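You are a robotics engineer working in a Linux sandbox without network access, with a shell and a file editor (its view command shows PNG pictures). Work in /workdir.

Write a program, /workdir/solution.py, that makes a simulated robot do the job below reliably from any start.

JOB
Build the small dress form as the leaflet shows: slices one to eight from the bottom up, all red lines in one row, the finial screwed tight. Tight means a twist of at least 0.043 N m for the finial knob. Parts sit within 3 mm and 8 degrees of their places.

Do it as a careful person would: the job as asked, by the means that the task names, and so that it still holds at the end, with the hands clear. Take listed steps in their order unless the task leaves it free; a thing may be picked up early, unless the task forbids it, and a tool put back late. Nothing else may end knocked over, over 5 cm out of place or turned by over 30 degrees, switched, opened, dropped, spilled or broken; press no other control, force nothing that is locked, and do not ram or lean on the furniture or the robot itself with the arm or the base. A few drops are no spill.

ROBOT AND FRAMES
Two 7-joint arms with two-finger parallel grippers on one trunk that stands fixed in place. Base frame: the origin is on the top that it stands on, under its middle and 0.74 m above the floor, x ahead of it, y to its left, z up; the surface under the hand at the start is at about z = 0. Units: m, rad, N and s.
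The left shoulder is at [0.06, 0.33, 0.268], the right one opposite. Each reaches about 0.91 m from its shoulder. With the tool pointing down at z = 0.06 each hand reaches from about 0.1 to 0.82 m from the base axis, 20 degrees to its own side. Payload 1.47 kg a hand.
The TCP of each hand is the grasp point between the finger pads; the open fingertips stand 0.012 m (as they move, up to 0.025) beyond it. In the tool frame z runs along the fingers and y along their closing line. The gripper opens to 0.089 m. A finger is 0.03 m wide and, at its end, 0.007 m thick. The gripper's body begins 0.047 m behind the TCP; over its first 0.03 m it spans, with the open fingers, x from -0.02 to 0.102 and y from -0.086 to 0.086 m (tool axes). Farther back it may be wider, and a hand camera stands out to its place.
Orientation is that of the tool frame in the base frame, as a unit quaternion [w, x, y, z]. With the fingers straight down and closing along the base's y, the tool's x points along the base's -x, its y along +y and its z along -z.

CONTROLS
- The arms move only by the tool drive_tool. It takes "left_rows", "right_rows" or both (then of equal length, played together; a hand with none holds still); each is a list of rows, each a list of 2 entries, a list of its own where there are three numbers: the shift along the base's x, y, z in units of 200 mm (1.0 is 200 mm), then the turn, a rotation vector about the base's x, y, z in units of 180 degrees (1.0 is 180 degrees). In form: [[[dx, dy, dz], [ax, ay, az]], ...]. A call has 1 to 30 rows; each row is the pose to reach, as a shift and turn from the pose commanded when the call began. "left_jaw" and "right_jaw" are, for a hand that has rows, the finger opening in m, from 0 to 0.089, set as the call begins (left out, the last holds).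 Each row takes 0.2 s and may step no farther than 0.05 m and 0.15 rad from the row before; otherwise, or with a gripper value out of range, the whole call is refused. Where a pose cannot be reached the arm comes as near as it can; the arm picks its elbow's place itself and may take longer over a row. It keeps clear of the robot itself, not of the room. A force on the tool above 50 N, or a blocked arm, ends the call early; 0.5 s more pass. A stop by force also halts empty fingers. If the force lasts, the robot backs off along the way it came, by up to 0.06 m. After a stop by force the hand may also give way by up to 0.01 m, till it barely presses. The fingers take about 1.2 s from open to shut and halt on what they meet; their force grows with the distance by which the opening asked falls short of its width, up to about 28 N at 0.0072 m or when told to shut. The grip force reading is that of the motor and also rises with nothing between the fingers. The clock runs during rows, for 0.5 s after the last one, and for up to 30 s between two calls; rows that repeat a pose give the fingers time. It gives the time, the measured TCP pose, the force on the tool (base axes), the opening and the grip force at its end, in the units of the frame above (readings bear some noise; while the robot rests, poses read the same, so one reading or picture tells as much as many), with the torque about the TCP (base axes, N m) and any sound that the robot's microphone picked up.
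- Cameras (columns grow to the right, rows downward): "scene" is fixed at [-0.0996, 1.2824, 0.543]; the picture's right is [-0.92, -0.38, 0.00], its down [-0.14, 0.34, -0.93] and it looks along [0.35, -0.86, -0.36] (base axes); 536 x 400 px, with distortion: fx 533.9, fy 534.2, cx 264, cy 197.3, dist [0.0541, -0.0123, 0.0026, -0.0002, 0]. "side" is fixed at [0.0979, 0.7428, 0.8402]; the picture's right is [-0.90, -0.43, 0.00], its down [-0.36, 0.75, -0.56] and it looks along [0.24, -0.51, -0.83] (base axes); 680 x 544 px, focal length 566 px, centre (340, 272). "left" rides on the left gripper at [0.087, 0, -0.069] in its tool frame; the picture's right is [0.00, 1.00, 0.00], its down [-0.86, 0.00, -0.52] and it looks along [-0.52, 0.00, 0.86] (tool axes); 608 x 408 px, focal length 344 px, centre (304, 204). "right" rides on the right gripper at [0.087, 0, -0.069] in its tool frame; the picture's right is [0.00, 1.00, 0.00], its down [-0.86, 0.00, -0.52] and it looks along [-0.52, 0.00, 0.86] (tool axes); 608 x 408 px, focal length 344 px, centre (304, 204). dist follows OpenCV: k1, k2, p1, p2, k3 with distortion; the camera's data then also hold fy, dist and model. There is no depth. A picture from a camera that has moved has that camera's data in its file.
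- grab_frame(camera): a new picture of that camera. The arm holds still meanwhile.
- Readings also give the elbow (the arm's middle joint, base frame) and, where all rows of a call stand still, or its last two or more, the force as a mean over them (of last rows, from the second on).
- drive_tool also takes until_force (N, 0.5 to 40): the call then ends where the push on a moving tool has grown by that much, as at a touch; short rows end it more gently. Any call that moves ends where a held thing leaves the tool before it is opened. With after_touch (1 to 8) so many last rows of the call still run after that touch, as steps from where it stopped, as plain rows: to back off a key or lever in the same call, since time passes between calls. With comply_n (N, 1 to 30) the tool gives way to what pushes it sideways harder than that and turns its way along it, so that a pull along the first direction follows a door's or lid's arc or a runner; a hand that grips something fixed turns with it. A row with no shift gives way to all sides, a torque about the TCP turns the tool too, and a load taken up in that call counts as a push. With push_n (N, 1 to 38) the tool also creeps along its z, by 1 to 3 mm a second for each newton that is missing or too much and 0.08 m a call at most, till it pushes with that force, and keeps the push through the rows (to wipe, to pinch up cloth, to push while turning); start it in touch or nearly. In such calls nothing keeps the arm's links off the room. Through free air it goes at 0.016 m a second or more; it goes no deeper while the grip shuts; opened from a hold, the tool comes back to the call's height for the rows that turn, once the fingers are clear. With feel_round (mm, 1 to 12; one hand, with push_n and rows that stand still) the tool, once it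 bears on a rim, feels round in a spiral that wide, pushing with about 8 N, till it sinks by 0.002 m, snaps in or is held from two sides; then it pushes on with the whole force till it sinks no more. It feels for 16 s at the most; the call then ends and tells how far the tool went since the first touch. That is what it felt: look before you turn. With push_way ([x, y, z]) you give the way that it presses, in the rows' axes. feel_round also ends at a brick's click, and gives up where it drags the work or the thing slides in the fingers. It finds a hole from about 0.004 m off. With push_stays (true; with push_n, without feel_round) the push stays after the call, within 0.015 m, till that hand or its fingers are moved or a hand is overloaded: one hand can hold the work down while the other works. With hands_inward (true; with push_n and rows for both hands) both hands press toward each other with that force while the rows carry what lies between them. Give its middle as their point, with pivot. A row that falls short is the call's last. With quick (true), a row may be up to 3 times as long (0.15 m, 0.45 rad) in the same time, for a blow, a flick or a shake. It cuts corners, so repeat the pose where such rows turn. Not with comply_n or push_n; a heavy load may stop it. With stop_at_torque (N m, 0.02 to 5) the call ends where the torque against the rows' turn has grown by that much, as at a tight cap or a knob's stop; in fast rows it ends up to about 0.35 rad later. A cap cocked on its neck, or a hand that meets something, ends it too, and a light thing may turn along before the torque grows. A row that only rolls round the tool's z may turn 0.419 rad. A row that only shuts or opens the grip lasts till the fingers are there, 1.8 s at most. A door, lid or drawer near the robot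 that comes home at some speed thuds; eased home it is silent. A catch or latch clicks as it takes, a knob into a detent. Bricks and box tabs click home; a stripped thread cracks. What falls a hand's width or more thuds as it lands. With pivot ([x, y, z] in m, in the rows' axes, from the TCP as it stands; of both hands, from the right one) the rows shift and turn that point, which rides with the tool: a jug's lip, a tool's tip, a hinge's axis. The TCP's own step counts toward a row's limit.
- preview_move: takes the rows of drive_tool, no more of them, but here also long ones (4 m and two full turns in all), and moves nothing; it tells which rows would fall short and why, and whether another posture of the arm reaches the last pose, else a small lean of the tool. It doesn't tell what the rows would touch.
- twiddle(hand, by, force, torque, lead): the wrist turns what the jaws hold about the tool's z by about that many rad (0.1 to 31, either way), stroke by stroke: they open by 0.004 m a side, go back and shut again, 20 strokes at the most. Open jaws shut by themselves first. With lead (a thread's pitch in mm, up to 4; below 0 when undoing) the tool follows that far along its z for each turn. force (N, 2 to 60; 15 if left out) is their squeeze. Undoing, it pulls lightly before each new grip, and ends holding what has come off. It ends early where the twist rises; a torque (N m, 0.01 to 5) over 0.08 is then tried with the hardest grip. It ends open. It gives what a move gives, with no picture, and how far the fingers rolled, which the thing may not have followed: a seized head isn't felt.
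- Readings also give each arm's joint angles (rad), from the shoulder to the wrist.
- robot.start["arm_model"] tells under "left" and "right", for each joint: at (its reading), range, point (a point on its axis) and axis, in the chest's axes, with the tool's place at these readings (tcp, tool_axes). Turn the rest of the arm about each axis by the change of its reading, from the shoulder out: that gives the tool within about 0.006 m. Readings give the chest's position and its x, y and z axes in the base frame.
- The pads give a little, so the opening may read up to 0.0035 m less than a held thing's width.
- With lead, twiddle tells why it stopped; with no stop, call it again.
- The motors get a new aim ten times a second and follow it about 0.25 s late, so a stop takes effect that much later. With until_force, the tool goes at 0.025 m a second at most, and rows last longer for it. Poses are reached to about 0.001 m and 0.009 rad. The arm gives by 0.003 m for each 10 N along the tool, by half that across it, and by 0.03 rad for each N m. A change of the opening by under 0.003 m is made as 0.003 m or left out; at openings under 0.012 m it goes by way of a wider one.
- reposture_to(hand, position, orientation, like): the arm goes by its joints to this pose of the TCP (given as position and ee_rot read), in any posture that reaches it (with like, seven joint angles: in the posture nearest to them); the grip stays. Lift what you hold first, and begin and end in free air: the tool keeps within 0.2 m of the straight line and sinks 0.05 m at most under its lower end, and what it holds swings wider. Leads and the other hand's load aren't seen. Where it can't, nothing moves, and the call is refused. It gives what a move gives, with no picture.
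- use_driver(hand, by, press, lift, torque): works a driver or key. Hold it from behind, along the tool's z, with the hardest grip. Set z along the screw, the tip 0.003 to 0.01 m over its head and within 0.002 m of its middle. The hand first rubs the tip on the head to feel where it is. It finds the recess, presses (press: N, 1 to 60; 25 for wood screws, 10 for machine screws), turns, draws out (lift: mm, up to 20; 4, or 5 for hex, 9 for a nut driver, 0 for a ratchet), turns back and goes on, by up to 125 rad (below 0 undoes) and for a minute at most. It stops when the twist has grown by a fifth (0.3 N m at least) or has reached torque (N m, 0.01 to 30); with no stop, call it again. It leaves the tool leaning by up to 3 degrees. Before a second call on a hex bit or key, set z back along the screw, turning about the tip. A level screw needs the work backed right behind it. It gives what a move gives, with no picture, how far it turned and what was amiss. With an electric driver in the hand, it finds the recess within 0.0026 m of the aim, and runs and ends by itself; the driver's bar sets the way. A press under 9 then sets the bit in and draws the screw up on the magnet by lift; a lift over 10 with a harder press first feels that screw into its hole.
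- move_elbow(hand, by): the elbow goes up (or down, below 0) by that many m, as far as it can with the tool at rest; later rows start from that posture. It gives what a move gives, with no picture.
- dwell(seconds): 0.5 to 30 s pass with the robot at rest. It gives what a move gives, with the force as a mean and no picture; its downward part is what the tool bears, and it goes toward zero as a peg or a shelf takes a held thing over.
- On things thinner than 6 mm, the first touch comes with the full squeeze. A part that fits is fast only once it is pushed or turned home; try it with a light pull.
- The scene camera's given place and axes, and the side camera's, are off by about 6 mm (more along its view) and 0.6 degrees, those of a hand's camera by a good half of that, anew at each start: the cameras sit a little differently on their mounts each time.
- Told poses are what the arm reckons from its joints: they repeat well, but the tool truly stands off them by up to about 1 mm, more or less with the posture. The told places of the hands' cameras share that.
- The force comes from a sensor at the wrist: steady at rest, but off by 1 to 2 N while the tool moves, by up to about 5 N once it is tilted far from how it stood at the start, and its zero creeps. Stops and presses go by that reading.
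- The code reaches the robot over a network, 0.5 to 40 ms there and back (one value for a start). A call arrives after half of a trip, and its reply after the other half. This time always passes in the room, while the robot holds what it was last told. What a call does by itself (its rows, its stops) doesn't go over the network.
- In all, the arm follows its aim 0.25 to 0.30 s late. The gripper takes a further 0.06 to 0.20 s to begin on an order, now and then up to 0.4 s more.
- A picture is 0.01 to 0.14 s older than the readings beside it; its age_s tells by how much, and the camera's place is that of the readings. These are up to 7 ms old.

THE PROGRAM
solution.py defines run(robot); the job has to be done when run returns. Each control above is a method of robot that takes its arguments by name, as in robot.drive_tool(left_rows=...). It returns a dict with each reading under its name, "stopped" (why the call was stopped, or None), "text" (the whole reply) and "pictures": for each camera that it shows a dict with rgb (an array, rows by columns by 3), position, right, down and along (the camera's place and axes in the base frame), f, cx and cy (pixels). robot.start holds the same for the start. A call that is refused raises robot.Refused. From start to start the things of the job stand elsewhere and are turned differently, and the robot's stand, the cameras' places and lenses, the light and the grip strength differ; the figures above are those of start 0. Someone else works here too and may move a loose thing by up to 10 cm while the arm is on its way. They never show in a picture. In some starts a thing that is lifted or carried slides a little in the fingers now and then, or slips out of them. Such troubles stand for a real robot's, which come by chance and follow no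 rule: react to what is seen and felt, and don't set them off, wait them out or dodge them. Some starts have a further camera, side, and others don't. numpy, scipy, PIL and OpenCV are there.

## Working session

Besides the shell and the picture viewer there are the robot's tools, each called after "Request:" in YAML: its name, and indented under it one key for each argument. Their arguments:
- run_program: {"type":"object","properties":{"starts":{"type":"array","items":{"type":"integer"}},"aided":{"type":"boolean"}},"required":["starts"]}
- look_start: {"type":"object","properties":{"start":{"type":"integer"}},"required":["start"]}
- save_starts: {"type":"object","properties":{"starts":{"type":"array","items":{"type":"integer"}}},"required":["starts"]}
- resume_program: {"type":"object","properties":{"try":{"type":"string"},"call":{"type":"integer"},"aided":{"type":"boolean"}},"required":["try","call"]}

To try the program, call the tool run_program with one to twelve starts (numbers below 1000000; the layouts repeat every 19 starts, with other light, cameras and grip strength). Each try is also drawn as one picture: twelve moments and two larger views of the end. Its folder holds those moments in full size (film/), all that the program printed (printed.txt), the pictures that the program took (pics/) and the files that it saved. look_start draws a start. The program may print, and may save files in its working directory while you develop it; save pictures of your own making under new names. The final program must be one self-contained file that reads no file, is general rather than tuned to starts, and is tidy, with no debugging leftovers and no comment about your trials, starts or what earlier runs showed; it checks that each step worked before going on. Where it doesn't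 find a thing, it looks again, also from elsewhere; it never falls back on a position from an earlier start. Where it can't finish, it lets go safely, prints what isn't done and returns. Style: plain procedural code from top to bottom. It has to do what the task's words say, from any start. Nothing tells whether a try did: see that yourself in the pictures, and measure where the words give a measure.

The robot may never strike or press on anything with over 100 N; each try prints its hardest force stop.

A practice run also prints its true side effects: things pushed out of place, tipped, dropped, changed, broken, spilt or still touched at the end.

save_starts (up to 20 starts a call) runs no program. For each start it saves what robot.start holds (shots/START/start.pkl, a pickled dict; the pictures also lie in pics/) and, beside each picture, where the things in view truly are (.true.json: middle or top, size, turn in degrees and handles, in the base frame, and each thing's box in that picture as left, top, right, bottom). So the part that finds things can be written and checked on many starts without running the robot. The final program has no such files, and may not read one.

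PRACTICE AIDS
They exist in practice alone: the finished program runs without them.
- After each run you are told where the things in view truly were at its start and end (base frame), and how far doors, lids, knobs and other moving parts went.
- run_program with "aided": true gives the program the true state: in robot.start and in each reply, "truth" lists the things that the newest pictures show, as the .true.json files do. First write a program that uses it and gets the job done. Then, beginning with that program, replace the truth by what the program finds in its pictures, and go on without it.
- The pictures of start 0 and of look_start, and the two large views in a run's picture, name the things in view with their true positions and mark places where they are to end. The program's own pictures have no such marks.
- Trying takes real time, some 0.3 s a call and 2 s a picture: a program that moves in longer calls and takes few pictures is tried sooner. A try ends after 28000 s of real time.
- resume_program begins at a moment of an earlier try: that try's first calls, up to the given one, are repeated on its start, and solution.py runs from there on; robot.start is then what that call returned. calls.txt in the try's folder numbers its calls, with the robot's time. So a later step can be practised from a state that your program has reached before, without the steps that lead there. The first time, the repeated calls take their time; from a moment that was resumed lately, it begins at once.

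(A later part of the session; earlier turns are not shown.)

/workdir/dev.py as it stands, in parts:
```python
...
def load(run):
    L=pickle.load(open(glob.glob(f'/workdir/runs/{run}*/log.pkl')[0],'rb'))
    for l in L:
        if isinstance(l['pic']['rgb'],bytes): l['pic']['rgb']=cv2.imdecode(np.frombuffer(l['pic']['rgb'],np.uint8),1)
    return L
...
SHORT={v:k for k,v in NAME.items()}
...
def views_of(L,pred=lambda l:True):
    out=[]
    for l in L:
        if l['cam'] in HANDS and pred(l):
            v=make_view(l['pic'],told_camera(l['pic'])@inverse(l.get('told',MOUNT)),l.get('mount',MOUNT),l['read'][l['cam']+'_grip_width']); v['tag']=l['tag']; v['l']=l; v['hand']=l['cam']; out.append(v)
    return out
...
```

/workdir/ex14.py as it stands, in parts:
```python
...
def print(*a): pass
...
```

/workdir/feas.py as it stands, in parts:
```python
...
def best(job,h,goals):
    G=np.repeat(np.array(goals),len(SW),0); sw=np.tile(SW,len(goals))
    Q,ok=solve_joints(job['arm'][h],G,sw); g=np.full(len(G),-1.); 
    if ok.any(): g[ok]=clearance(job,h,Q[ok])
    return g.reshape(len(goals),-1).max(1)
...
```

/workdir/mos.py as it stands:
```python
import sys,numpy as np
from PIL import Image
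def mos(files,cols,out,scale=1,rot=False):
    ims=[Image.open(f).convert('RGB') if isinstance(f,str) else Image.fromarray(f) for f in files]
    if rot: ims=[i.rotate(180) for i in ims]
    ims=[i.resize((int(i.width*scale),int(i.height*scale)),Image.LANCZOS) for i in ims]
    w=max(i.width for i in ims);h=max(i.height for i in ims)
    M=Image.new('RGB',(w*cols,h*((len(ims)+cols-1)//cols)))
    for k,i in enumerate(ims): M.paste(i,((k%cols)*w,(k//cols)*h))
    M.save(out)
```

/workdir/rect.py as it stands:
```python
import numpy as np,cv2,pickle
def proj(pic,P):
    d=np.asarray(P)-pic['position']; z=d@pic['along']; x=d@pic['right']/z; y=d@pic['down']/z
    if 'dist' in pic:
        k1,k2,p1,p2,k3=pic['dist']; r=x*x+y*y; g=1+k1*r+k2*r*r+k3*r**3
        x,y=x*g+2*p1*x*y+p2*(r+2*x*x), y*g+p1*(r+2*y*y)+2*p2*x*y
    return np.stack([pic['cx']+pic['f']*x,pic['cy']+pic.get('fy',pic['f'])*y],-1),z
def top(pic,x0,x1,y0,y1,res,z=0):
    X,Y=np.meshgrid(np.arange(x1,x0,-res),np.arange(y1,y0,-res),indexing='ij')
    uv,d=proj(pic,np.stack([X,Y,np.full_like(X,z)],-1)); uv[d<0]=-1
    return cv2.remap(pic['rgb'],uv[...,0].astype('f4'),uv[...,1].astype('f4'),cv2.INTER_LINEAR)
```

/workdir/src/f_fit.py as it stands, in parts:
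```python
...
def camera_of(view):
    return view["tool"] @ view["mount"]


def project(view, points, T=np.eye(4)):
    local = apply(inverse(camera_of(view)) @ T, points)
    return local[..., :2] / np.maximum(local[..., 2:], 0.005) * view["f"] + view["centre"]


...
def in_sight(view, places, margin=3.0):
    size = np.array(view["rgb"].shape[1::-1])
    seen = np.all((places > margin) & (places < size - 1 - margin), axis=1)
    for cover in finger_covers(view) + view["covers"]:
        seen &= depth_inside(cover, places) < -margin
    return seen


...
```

Request:
run_program:
  starts: [0,2,5,8,11,13,16,18]
  aided: true

```text
start 0: the program ran to its end; ended at 350 s after 262 calls; force stops 0; side effects: none; picture: runs/023_start0/film.png
truly, at the start (base frame, m): dress form foot middle [0.338, 0.162, 0.015], turned 110.0 degrees; turned stem middle [0.237, 0.002, 0.024], turned -93.0 degrees; oval plate middle [0.222, 0.323, 0.016], turned -90.0 degrees; thigh slice middle [0.325, -0.001, 0.019], turned -89.0 degrees; hip slice middle [0.395, 0.447, 0.019], turned -97.0 degrees; high hip slice middle [0.405, -0.129, 0.019], turned -84.0 degrees; waist slice middle [0.32, 0.321, 0.019], turned 41.0 degrees; midriff slice middle [0.301, -0.222, 0.013], turned 136.0 degrees; bust slice middle [0.216, 0.448, 0.019], turned -99.0 degrees; chest slice middle [0.404, -0.005, 0.019], turned -91.0 degrees; shoulder slice middle [0.079, 0.458, 0.013], turned -35.0 degrees; neck block middle [0.327, 0.462, 0.018], turned -56.0 degrees; finial knob middle [0.216, -0.173, 0.017], turned -119.0 degrees; dress form leaflet middle [0.581, 0.117, 0.133], turned -89.0 degrees; stem tray middle [0.32, -0.063, 0.005], turned -93.0 degrees; slice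 tray middle [0.307, 0.385, 0.005], turned -90.0 degrees
truly, at the end (base frame, m): dress form foot middle [0.338, 0.162, 0.015], turned 110.0 degrees; turned stem middle [0.184, 0.136, 0.014], turned -80.0 degrees; oval plate middle [0.216, 0.325, 0.016], turned -153.0 degrees; thigh slice middle [0.263, -0.081, 0.019], turned -148.0 degrees; hip slice middle [0.384, 0.299, 0.025], turned -132.0 degrees; high hip slice middle [0.424, 0.157, 0.013], turned -132.0 degrees; waist slice middle [0.296, 0.355, 0.019], turned -59.0 degrees; midriff slice middle [0.22, -0.199, 0.02], turned 160.0 degrees; bust slice middle [0.327, 0.372, 0.022], turned 114.0 degrees; chest slice middle [0.254, -0.032, 0.019], turned 25.0 degrees; shoulder slice middle [0.306, 0.284, 0.02], turned 30.0 degrees; neck block middle [0.27, 0.443, 0.018], turned -51.0 degrees; finial knob middle [0.244, -0.345, 0.011], turned 146.0 degrees; dress form leaflet middle [0.581, 0.117, 0.133], turned -89.0 degrees; slice tray middle [0.307, 0.385, 0.005], turned -90.0 degrees; stem tray middle [0.32, -0.063, 0.005], turned -93.0 degrees
stm h0.27 v0.02 d0.14 z-7 t94 | fil h0.18 v0.04 d0.34 z0 t180 | ple h0.18 v0.00 d0.03 z-2 t162 | sl4 h0.18 v0.00 d0.08 z-3 t154 | sl1 h0.10 v0.02 d0.02 z6 t0 | sl8 h0.10 v0.04 d0.03 z-4 t149 | sl7 h0.18 v0.04 d0.12 z-5 t153 | sl3 h0.18 v0.04 d0.05 z0 t0 | sl5 h0.27 v0.00 d0.20 z-3 t18 | sl6 h0.18 v0.02 d0.09 z-3 t154 | sl2 h0.10 v0.00 d0.00 z4 t11

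start 2: the program ran to its end; ended at 332 s after 250 calls; force stops 0; side effects: none; picture: runs/023_start2/film.png
truly, at the start (base frame, m): dress form foot middle [0.378, 0.207, 0.015], turned 119.0 degrees; turned stem middle [0.162, 0.05, 0.018], turned 171.0 degrees; oval plate middle [0.272, 0.373, 0.016], turned -90.0 degrees; thigh slice middle [0.359, 0.047, 0.019], turned -86.0 degrees; hip slice middle [0.445, 0.497, 0.019], turned -97.0 degrees; high hip slice middle [0.384, -0.078, 0.019], turned 144.0 degrees; waist slice middle [0.356, 0.373, 0.019], turned -93.0 degrees; midriff slice middle [0.275, -0.002, 0.019], turned 127.0 degrees; bust slice middle [0.153, 0.46, 0.013], turned 119.0 degrees; chest slice middle [0.438, 0.047, 0.019], turned -88.0 degrees; shoulder slice middle [0.346, 0.508, 0.019], turned 95.0 degrees; neck block middle [0.458, 0.398, 0.018], turned -50.0 degrees; finial knob middle [0.311, -0.129, 0.017], turned 114.0 degrees; slice tray middle [0.357, 0.435, 0.005], turned -90.0 degrees; dress form leaflet middle [0.622, 0.242, 0.133], turned -90.0 degrees; stem tray middle [0.357, -0.015, 0.005], turned -90.0 degrees
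truly, at the end (base frame, m): dress form foot middle [0.378, 0.207, 0.015], turned 119.0 degrees; turned stem middle [0.628, -0.047, 0.014], turned 41.0 degrees; oval plate middle [0.338, 0.385, 0.03], turned -88.0 degrees; thigh slice middle [0.387, 0.027, 0.029], turned 15.0 degrees; hip slice middle [0.4, 0.421, 0.019], turned -10.0 degrees; high hip slice middle [0.399, -0.09, 0.019], turned 134.0 degrees; waist slice middle [0.358, 0.374, 0.019], turned -94.0 degrees; midriff slice middle [0.418, -0.039, 0.019], turned -174.0 degrees; bust slice middle [0.253, 0.292, 0.035], turned -164.0 degrees; chest slice middle [0.258, 0.022, 0.021], turned -53.0 degrees; shoulder slice middle [0.299, 0.341, 0.021], turned 116.0 degrees; neck block middle [0.313, 0.074, 0.017], turned 30.0 degrees; finial knob middle [0.42, 0.009, 0.017], turned 118.0 degrees; slice tray middle [0.357, 0.435, 0.005], turned -90.0 degrees; stem tray middle [0.357, -0.015, 0.005], turned -90.0 degrees; yellow t-shirt middle [0.341, 0.757, 0.032], its own corners (two of the hem, then the upper outer ends) [[0.336, 0.836, 0.001], [0.345, 0.764, 0.001], [0.243, 0.708, 0.001], [0.418, 0.812, 0.001]], the middle of its top edge [0.318, 0.673, 0.005], 20% lying open
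stm h0.10 v0.00 d0.32 z-4 t94 | fil h0.18 v0.02 d0.19 z2 t79 | nek h0.27 v0.04 d0.18 z2 t96 | ple h0.27 v0.04 d0.06 z1 t115 | sl8 h0.18 v0.02 d0.01 z5 t3 | sl6 h0.10 v0.00 d0.07 z-9 t77 | sl5 h0.18 v0.04 d0.03 z6 t0 | sl7 h0.27 v0.00 d0.02 z5 t4 | sl1 h0.27 v0.00 d0.14 z1 t23 | sl2 h0.18 v0.02 d0.04 z-3 t162

start 5: the program ran to its end; ended at 370 s after 273 calls; force stops 0; side effects: none; picture: runs/023_start5/film.png
truly, at the start (base frame, m): dress form foot middle [0.292, 0.007, 0.015], turned -67.0 degrees; turned stem middle [0.259, -0.157, 0.024], turned -28.0 degrees; oval plate middle [0.272, 0.173, 0.016], turned -90.0 degrees; thigh slice middle [0.368, -0.158, 0.019], turned -85.0 degrees; hip slice middle [0.456, 0.191, 0.019], turned 97.0 degrees; high hip slice middle [0.457, -0.28, 0.019], turned -80.0 degrees; waist slice middle [0.356, 0.173, 0.019], turned -93.0 degrees; midriff slice middle [0.361, -0.263, 0.019], turned 84.0 degrees; bust slice middle [0.285, 0.311, 0.019], turned -49.0 degrees; chest slice middle [0.447, -0.156, 0.019], turned -87.0 degrees; shoulder slice middle [0.168, 0.271, 0.013], turned -80.0 degrees; neck block middle [0.37, 0.306, 0.018], turned -95.0 degrees; finial knob middle [0.271, -0.232, 0.017], turned 135.0 degrees; slice tray middle [0.357, 0.235, 0.005], turned -90.0 degrees; stem tray middle [0.368, -0.22, 0.005], turned -89.0 degrees; dress form leaflet middle [0.62, 0.007, 0.133], turned -89.0 degrees
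truly, at the end (base frame, m): dress form foot middle [0.292, 0.007, 0.015], turned -67.0 degrees; turned stem middle [0.189, -0.037, 0.014], turned -81.0 degrees; oval plate middle [0.271, 0.174, 0.016], turned -88.0 degrees; thigh slice middle [0.316, -0.105, 0.044], turned 110.0 degrees; hip slice middle [0.3, 0.138, 0.029], turned -3.0 degrees; high hip slice middle [0.305, -0.278, 0.028], turned 108.0 degrees; waist slice middle [0.366, 0.117, 0.022], turned 79.0 degrees; midriff slice middle [0.349, -0.123, 0.019], turned 37.0 degrees; bust slice middle [0.498, 0.226, 0.015], turned -95.0 degrees; chest slice middle [0.296, -0.08, 0.02], turned 15.0 degrees; shoulder slice middle [0.432, 0.237, 0.019], turned -49.0 degrees; neck block middle [0.35, 0.305, 0.019], turned 50.0 degrees; finial knob middle [0.327, -0.247, 0.017], turned 151.0 degrees; stem tray middle [0.368, -0.22, 0.005], turned -89.0 degrees; slice tray middle [0.357, 0.235, 0.005], turned -90.0 degrees
stm h0.18 v0.04 d0.08 z-7 t94 | fil h0.10 v0.02 d0.09 z0 t78 | nek h0.18 v0.00 d0.10 z0 t94 | sl7 h0.18 v0.04 d0.08 z-1 t24 | sl2 h0.27 v0.04 d0.01 z2 t18 | sl4 h0.18 v0.00 d0.01 z6 t7 | sl3 h0.18 v0.04 d0.05 z2 t20 | sl5 h0.10 v0.02 d0.01 z3 t45 | sl8 h0.27 v0.02 d0.05 z6 t0 | sl6 h0.10 v0.00 d0.12 z2 t179 | sl1 h0.10 v0.04 d0.01 z30 t3

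start 8: the program ran to its end; ended at 343 s after 260 calls; force stops 0; side effects: none; picture: runs/023_start8/film.png
truly, at the start (base frame, m): dress form foot middle [0.364, -0.036, 0.015], turned -110.0 degrees; turned stem middle [0.16, -0.137, 0.018], turned -117.0 degrees; oval plate middle [0.271, 0.122, 0.016], turned -88.0 degrees; thigh slice middle [0.359, -0.203, 0.019], turned -86.0 degrees; hip slice middle [0.439, 0.253, 0.019], turned -95.0 degrees; high hip slice middle [0.444, -0.327, 0.019], turned -81.0 degrees; waist slice middle [0.356, 0.126, 0.019], turned -91.0 degrees; midriff slice middle [0.354, -0.327, 0.019], turned -84.0 degrees; bust slice middle [0.26, 0.247, 0.019], turned -97.0 degrees; chest slice middle [0.457, -0.182, 0.019], turned 95.0 degrees; shoulder slice middle [0.35, 0.25, 0.019], turned -80.0 degrees; neck block middle [0.466, 0.156, 0.018], turned 28.0 degrees; finial knob middle [0.462, -0.41, 0.011], turned 10.0 degrees; stem tray middle [0.357, -0.265, 0.005], turned -90.0 degrees; slice tray middle [0.354, 0.188, 0.005], turned -88.0 degrees; dress form leaflet middle [0.63, -0.044, 0.133], turned -89.0 degrees
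truly, at the end (base frame, m): dress form foot middle [0.364, -0.036, 0.015], turned -110.0 degrees; turned stem middle [0.426, -0.259, 0.024], turned -144.0 degrees; oval plate middle [0.253, 0.104, 0.019], turned -162.0 degrees; thigh slice middle [0.636, -0.362, 0.013], turned -102.0 degrees; hip slice middle [0.306, 0.267, 0.022], turned -132.0 degrees; high hip slice middle [0.418, -0.041, 0.022], turned -97.0 degrees; waist slice middle [0.208, 0.064, 0.018], turned 67.0 degrees; midriff slice middle [0.189, -0.036, 0.013], turned 57.0 degrees; bust slice middle [0.258, 0.248, 0.019], turned -96.0 degrees; chest slice middle [0.281, -0.33, 0.019], turned -170.0 degrees; shoulder slice middle [0.345, -0.003, 0.029], turned -12.0 degrees; neck block middle [0.311, 0.221, 0.017], turned 23.0 degrees; finial knob middle [0.286, 0.195, 0.017], turned -129.0 degrees; slice tray middle [0.354, 0.188, 0.005], turned -88.0 degrees; stem tray middle [0.357, -0.265, 0.005], turned -90.0 degrees; dress form leaflet middle [0.63, -0.044, 0.133], turned -89.0 degrees
stm h0.10 v0.00 d0.00 z6 t0 | fil h0.10 v0.04 d0.25 z6 t0 | nek h0.18 v0.04 d0.21 z-1 t143 | ple h0.18 v0.00 d0.02 z6 t4 | sl4 h0.10 v0.00 d0.13 z-12 t151 | sl8 h0.27 v0.00 d0.03 z7 t30 | sl7 h0.27 v0.00 d0.24 z6 t0 | sl3 h0.18 v0.00 d0.01 z-1 t22 | sl2 h0.27 v0.04 d0.09 z-7 t159 | sl1 h0.27 v0.04 d0.36 z0 t0 | sl5 h0.10 v0.04 d0.10 z0 t0

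start 11: the program ran to its end; ended at 347 s after 268 calls; force stops 0; side effects: none; picture: runs/023_start11/film.png
truly, at the start (base frame, m): dress form foot middle [0.33, 0.102, 0.015], turned -100.0 degrees; turned stem middle [0.255, -0.055, 0.024], turned -90.0 degrees; oval plate middle [0.272, 0.273, 0.016], turned -90.0 degrees; thigh slice middle [0.34, -0.082, 0.019], turned -104.0 degrees; hip slice middle [0.445, 0.397, 0.019], turned -97.0 degrees; high hip slice middle [0.429, -0.179, 0.019], turned -81.0 degrees; waist slice middle [0.356, 0.273, 0.019], turned -93.0 degrees; midriff slice middle [0.338, -0.179, 0.019], turned -84.0 degrees; bust slice middle [0.183, 0.389, 0.013], turned -20.0 degrees; chest slice middle [0.423, -0.055, 0.019], turned -88.0 degrees; shoulder slice middle [0.356, 0.397, 0.019], turned -82.0 degrees; neck block middle [0.43, 0.279, 0.018], turned 66.0 degrees; finial knob middle [0.23, -0.165, 0.017], turned -117.0 degrees; dress form leaflet middle [0.618, 0.129, 0.133], turned -92.0 degrees; stem tray middle [0.341, -0.117, 0.005], turned -90.0 degrees; slice tray middle [0.357, 0.335, 0.005], turned -90.0 degrees
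truly, at the end (base frame, m): dress form foot middle [0.33, 0.102, 0.015], turned -100.0 degrees; turned stem middle [0.496, 0.007, 0.014], turned -21.0 degrees; oval plate middle [0.293, 0.304, 0.016], turned -138.0 degrees; thigh slice middle [0.26, 0.045, 0.027], turned -34.0 degrees; hip slice middle [0.206, 0.164, 0.013], turned 19.0 degrees; high hip slice middle [0.262, 0.076, 0.014], turned 3.0 degrees; waist slice middle [0.203, 0.298, 0.023], turned 3.0 degrees; midriff slice middle [0.479, 0.131, 0.012], turned -144.0 degrees; bust slice middle [0.445, 0.256, 0.018], turned 57.0 degrees; chest slice middle [0.489, -0.176, 0.02], turned 166.0 degrees; shoulder slice middle [0.247, 0.339, 0.021], turned -94.0 degrees; neck block middle [0.499, 0.424, 0.013], turned 123.0 degrees; finial knob middle [0.231, 0.023, 0.011], turned 144.0 degrees; slice tray middle [0.357, 0.335, 0.005], turned -90.0 degrees; dress form leaflet middle [0.618, 0.129, 0.133], turned -92.0 degrees; stem tray middle [0.341, -0.117, 0.005], turned -90.0 degrees
stm h0.18 v0.00 d0.10 z-3 t94 | fil h0.18 v0.00 d0.01 z0 t0 | nek h0.27 v0.04 d0.16 z-6 t94 | ple h0.27 v0.04 d0.01 z6 t0 | sl6 h0.27 v0.04 d0.09 z-2 t165 | sl2 h0.10 v0.02 d0.07 z0 t0 | sl8 h0.18 v0.00 d0.00 z6 t6 | sl5 h0.27 v0.00 d0.14 z-8 t162 | sl4 h0.10 v0.04 d0.05 z-3 t22 | sl3 h0.18 v0.04 d0.10 z-3 t175 | sl7 h0.27 v0.00 d0.15 z-2 t12 | sl1 h0.10 v0.04 d0.01 z-4 t28

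start 13: the program ran to its end; ended at 339 s after 265 calls; force stops 0; side effects: none; picture: runs/023_start13/film.png
truly, at the start (base frame, m): dress form foot middle [0.351, 0.014, 0.015], turned -15.0 degrees; turned stem middle [0.145, -0.104, 0.018], turned 161.0 degrees; oval plate middle [0.266, 0.173, 0.016], turned -88.0 degrees; thigh slice middle [0.376, -0.184, 0.019], turned -91.0 degrees; hip slice middle [0.436, 0.301, 0.019], turned -95.0 degrees; high hip slice middle [0.449, -0.283, 0.019], turned 161.0 degrees; waist slice middle [0.37, 0.166, 0.019], turned 170.0 degrees; midriff slice middle [0.343, -0.279, 0.019], turned 115.0 degrees; bust slice middle [0.184, 0.286, 0.013], turned 74.0 degrees; chest slice middle [0.455, -0.192, 0.019], turned -93.0 degrees; shoulder slice middle [0.347, 0.299, 0.019], turned -80.0 degrees; neck block middle [0.437, 0.178, 0.018], turned -89.0 degrees; finial knob middle [0.278, -0.232, 0.017], turned 123.0 degrees; stem tray middle [0.368, -0.246, 0.005], turned -95.0 degrees; dress form leaflet middle [0.626, 0.009, 0.133], turned -90.0 degrees; slice tray middle [0.35, 0.237, 0.005], turned -89.0 degrees
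truly, at the end (base frame, m): dress form foot middle [0.351, 0.014, 0.015], turned -15.0 degrees; turned stem middle [0.52, -0.071, 0.017], turned 74.0 degrees; oval plate middle [0.331, 0.467, 0.02], turned 12.0 degrees; thigh slice middle [0.335, -0.19, 0.019], turned 28.0 degrees; hip slice middle [0.417, 0.251, 0.019], turned -97.0 degrees; high hip slice middle [0.252, -0.257, 0.022], turned 72.0 degrees; waist slice middle [0.39, 0.087, 0.013], turned -17.0 degrees; midriff slice middle [0.355, -0.182, 0.036], turned -94.0 degrees; bust slice middle [0.28, 0.326, 0.019], turned -29.0 degrees; chest slice middle [0.318, -0.343, 0.018], turned -172.0 degrees; shoulder slice middle [0.274, 0.382, 0.024], turned 10.0 degrees; neck block middle [0.246, 0.542, 0.015], turned -126.0 degrees; finial knob middle [0.513, 0.096, 0.011], turned 136.0 degrees; yellow t-shirt middle [0.341, 0.558, 0.03], its own corners (two of the hem, then the upper outer ends) [[0.337, 0.637, 0.001], [0.345, 0.564, 0.001], [0.244, 0.51, 0.005], [0.418, 0.612, 0.001]], the middle of its top edge [0.314, 0.474, 0.005], 20% lying open; slice tray middle [0.349, 0.237, 0.005], turned -89.0 degrees; stem tray middle [0.368, -0.246, 0.005], turned -95.0 degrees
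stm h0.18 v0.00 d0.09 z-6 t148 | fil h0.27 v0.04 d0.22 z-4 t79 | nek h0.27 v0.04 d0.28 z-1 t18 | ple h0.27 v0.04 d0.19 z-2 t25 | sl3 h0.18 v0.02 d0.00 z5 t6 | sl1 h0.18 v0.00 d0.02 z5 t30 | sl6 h0.27 v0.00 d0.06 z6 t0 | sl4 h0.27 v0.02 d0.03 z0 t0 | sl7 h0.27 v0.00 d0.09 z-5 t160 | sl5 h0.18 v0.00 d0.05 z16 t161 | sl8 h0.27 v0.02 d0.07 z-2 t35

start 16: the program ran to its end; ended at 350 s after 271 calls; force stops 0; side effects: none; picture: runs/023_start16/film.png
truly, at the start (base frame, m): dress form foot middle [0.316, 0.217, 0.015], turned -69.0 degrees; turned stem middle [0.127, 0.042, 0.018], turned 119.0 degrees; oval plate middle [0.272, 0.373, 0.016], turned -90.0 degrees; thigh slice middle [0.359, 0.047, 0.019], turned -86.0 degrees; hip slice middle [0.445, 0.497, 0.019], turned -97.0 degrees; high hip slice middle [0.265, -0.068, 0.019], turned -40.0 degrees; waist slice middle [0.356, 0.373, 0.019], turned -93.0 degrees; midriff slice middle [0.354, -0.077, 0.019], turned -84.0 degrees; bust slice middle [0.146, 0.455, 0.013], turned 78.0 degrees; chest slice middle [0.45, -0.012, 0.019], turned 119.0 degrees; shoulder slice middle [0.356, 0.497, 0.019], turned -82.0 degrees; neck block middle [0.443, 0.373, 0.018], turned -90.0 degrees; finial knob middle [0.326, -0.159, 0.011], turned -170.0 degrees; stem tray middle [0.357, -0.015, 0.005], turned -90.0 degrees; slice tray middle [0.357, 0.435, 0.005], turned -90.0 degrees; dress form leaflet middle [0.617, 0.224, 0.133], turned -91.0 degrees
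truly, at the end (base frame, m): dress form foot middle [0.316, 0.217, 0.015], turned -69.0 degrees; turned stem middle [0.282, -0.033, 0.024], turned 130.0 degrees; oval plate middle [0.406, 0.46, 0.016], turned 96.0 degrees; thigh slice middle [0.328, -0.067, 0.019], turned 151.0 degrees; hip slice middle [0.404, 0.372, 0.019], turned -100.0 degrees; high hip slice middle [0.33, -0.003, 0.02], turned -176.0 degrees; waist slice middle [0.238, 0.255, 0.013], turned 51.0 degrees; midriff slice middle [0.397, -0.004, 0.03], turned 22.0 degrees; bust slice middle [0.343, 0.306, 0.016], turned -79.0 degrees; chest slice middle [0.446, -0.013, 0.019], turned 119.0 degrees; shoulder slice middle [0.446, 0.45, 0.027], turned -101.0 degrees; neck block middle [0.334, 0.627, 0.011], turned -124.0 degrees; finial knob middle [0.326, -0.159, 0.011], turned -170.0 degrees; slice tray middle [0.357, 0.435, 0.005], turned -90.0 degrees; dress form leaflet middle [0.617, 0.224, 0.133], turned -91.0 degrees; stem tray middle [0.357, -0.015, 0.005], turned -90.0 degrees
stm h0.10 v0.00 d0.01 z6 t0 | nek h0.18 v0.04 d0.14 z-7 t143 | ple h0.27 v0.02 d0.09 z-3 t159 | sl6 h0.10 v0.04 d0.08 z-6 t165 | sl2 h0.10 v0.04 d0.01 z4 t20 | sl5 h0.18 v0.04 d0.06 z2 t29 | sl3 h0.18 v0.04 d0.04 z-7 t155 | sl1 h0.10 v0.04 d0.01 z6 t0 | sl8 h0.27 v0.00 d0.03 z3 t21 | sl4 h0.18 v0.02 d0.07 z0 t0

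start 18: the program ran to its end; ended at 351 s after 260 calls; force stops 0; side effects: none; picture: runs/023_start18/film.png
truly, at the start (base frame, m): dress form foot middle [0.363, -0.001, 0.015], turned -178.0 degrees; turned stem middle [0.198, -0.158, 0.018], turned 79.0 degrees; oval plate middle [0.272, 0.173, 0.016], turned -90.0 degrees; thigh slice middle [0.371, -0.163, 0.019], turned -82.0 degrees; hip slice middle [0.445, 0.297, 0.019], turned -97.0 degrees; high hip slice middle [0.465, -0.281, 0.019], turned -77.0 degrees; waist slice middle [0.356, 0.173, 0.019], turned -93.0 degrees; midriff slice middle [0.375, -0.287, 0.019], turned -80.0 degrees; bust slice middle [0.154, 0.229, 0.013], turned 8.0 degrees; chest slice middle [0.45, -0.158, 0.019], turned -84.0 degrees; shoulder slice middle [0.356, 0.297, 0.019], turned -82.0 degrees; neck block middle [0.438, 0.143, 0.018], turned -178.0 degrees; finial knob middle [0.296, -0.34, 0.017], turned 19.0 degrees; stem tray middle [0.373, -0.225, 0.005], turned -86.0 degrees; slice tray middle [0.357, 0.235, 0.005], turned -90.0 degrees; dress form leaflet middle [0.632, 0.036, 0.133], turned -91.0 degrees
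truly, at the end (base frame, m): dress form foot middle [0.363, -0.001, 0.015], turned -178.0 degrees; turned stem middle [0.407, -0.243, 0.024], turned -43.0 degrees; oval plate middle [0.315, 0.128, 0.019], turned -26.0 degrees; thigh slice middle [0.34, -0.182, 0.019], turned -81.0 degrees; hip slice middle [0.404, 0.03, 0.022], turned 165.0 degrees; high hip slice middle [0.288, -0.12, 0.024], turned -90.0 degrees; waist slice middle [0.46, 0.058, 0.021], turned -107.0 degrees; midriff slice middle [0.222, 0.013, 0.013], turned -82.0 degrees; bust slice middle [0.402, 0.059, 0.028], turned 85.0 degrees; chest slice middle [0.336, -0.089, 0.021], turned 55.0 degrees; shoulder slice middle [0.086, 0.059, 0.012], turned -73.0 degrees; neck block middle [0.4, 0.322, 0.017], turned -45.0 degrees; finial knob middle [0.3, -0.071, 0.011], turned 109.0 degrees; yellow t-shirt middle [0.341, 0.557, 0.032], its own corners (two of the hem, then the upper outer ends) [[0.337, 0.636, 0.001], [0.345, 0.564, 0.001], [0.243, 0.508, 0.001], [0.418, 0.612, 0.001]], the middle of its top edge [0.318, 0.473, 0.005], 20% lying open; slice tray middle [0.357, 0.235, 0.005], turned -90.0 degrees; stem tray middle [0.373, -0.225, 0.005], turned -86.0 degrees
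stm h0.10 v0.02 d0.01 z6 t0 | fil h0.18 v0.00 d0.01 z0 t0 | nek h0.10 v0.00 d0.05 z-4 t143 | ple h0.10 v0.00 d0.00 z5 t5 | sl2 h0.18 v0.02 d0.03 z-3 t17 | sl7 h0.27 v0.02 d0.04 z-3 t13 | sl3 h0.18 v0.02 d0.05 z-12 t136 | sl5 h0.10 v0.00 d0.04 z0 t0 | sl6 h0.27 v0.02 d0.05 z-11 t135 | sl4 h0.18 v0.02 d0.04 z-4 t91 | sl8 h0.27 v0.04 d0.14 z-12 t147
```

```bash
cd /workdir; cat > t17.py <<'E'
from dev import *
# crops of tumbled parts
ims=[]
for run in sys.argv[1:]:
    V=views_of(load(run),lambda l:l['tag']=='survey'); best={}
    for v in V:
        for t in v['l']['read']['truth']:
            if t['name'] in SHORT and t['tilt']>8:
                c=np.array(t['centre']); p=project(v,c); d=np.linalg.norm(c-camera_of(v)[:3,3])
                if in_sight(v,p[None],45)[0] and d<best.get(t['name'],(9,))[0]: best[t['name']]=(d,v,p,t)
    for n,(d,v,p,t) in best.items():
        r=(0.07 if 'slice' in n or 'plate' in n else 0.04)*v['f']/d; k=2*r/200
        im=cv2.warpAffine(v['rgb'],np.array([[k,0,p[0]-r],[0,k,p[1]-r]]),(200,200),flags=cv2.INTER_CUBIC|cv2.WARP_INVERSE_MAP).clip(0,255).astype(np.uint8)[::-1,::-1].copy()
        cv2.putText(im,'%s %s t%d'%(run[9:],SHORT[n],t['tilt']),(3,14),0,0.45,(0,0,255),1); ims.append(im)
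print(len(ims)); mos(ims[:56],8,'v/a.png')
E
python3 t17.py 023_start0 023_start2 023_start5 023_start8 023_start11 023_start13 023_start16 023_start18
```

```text
52
```

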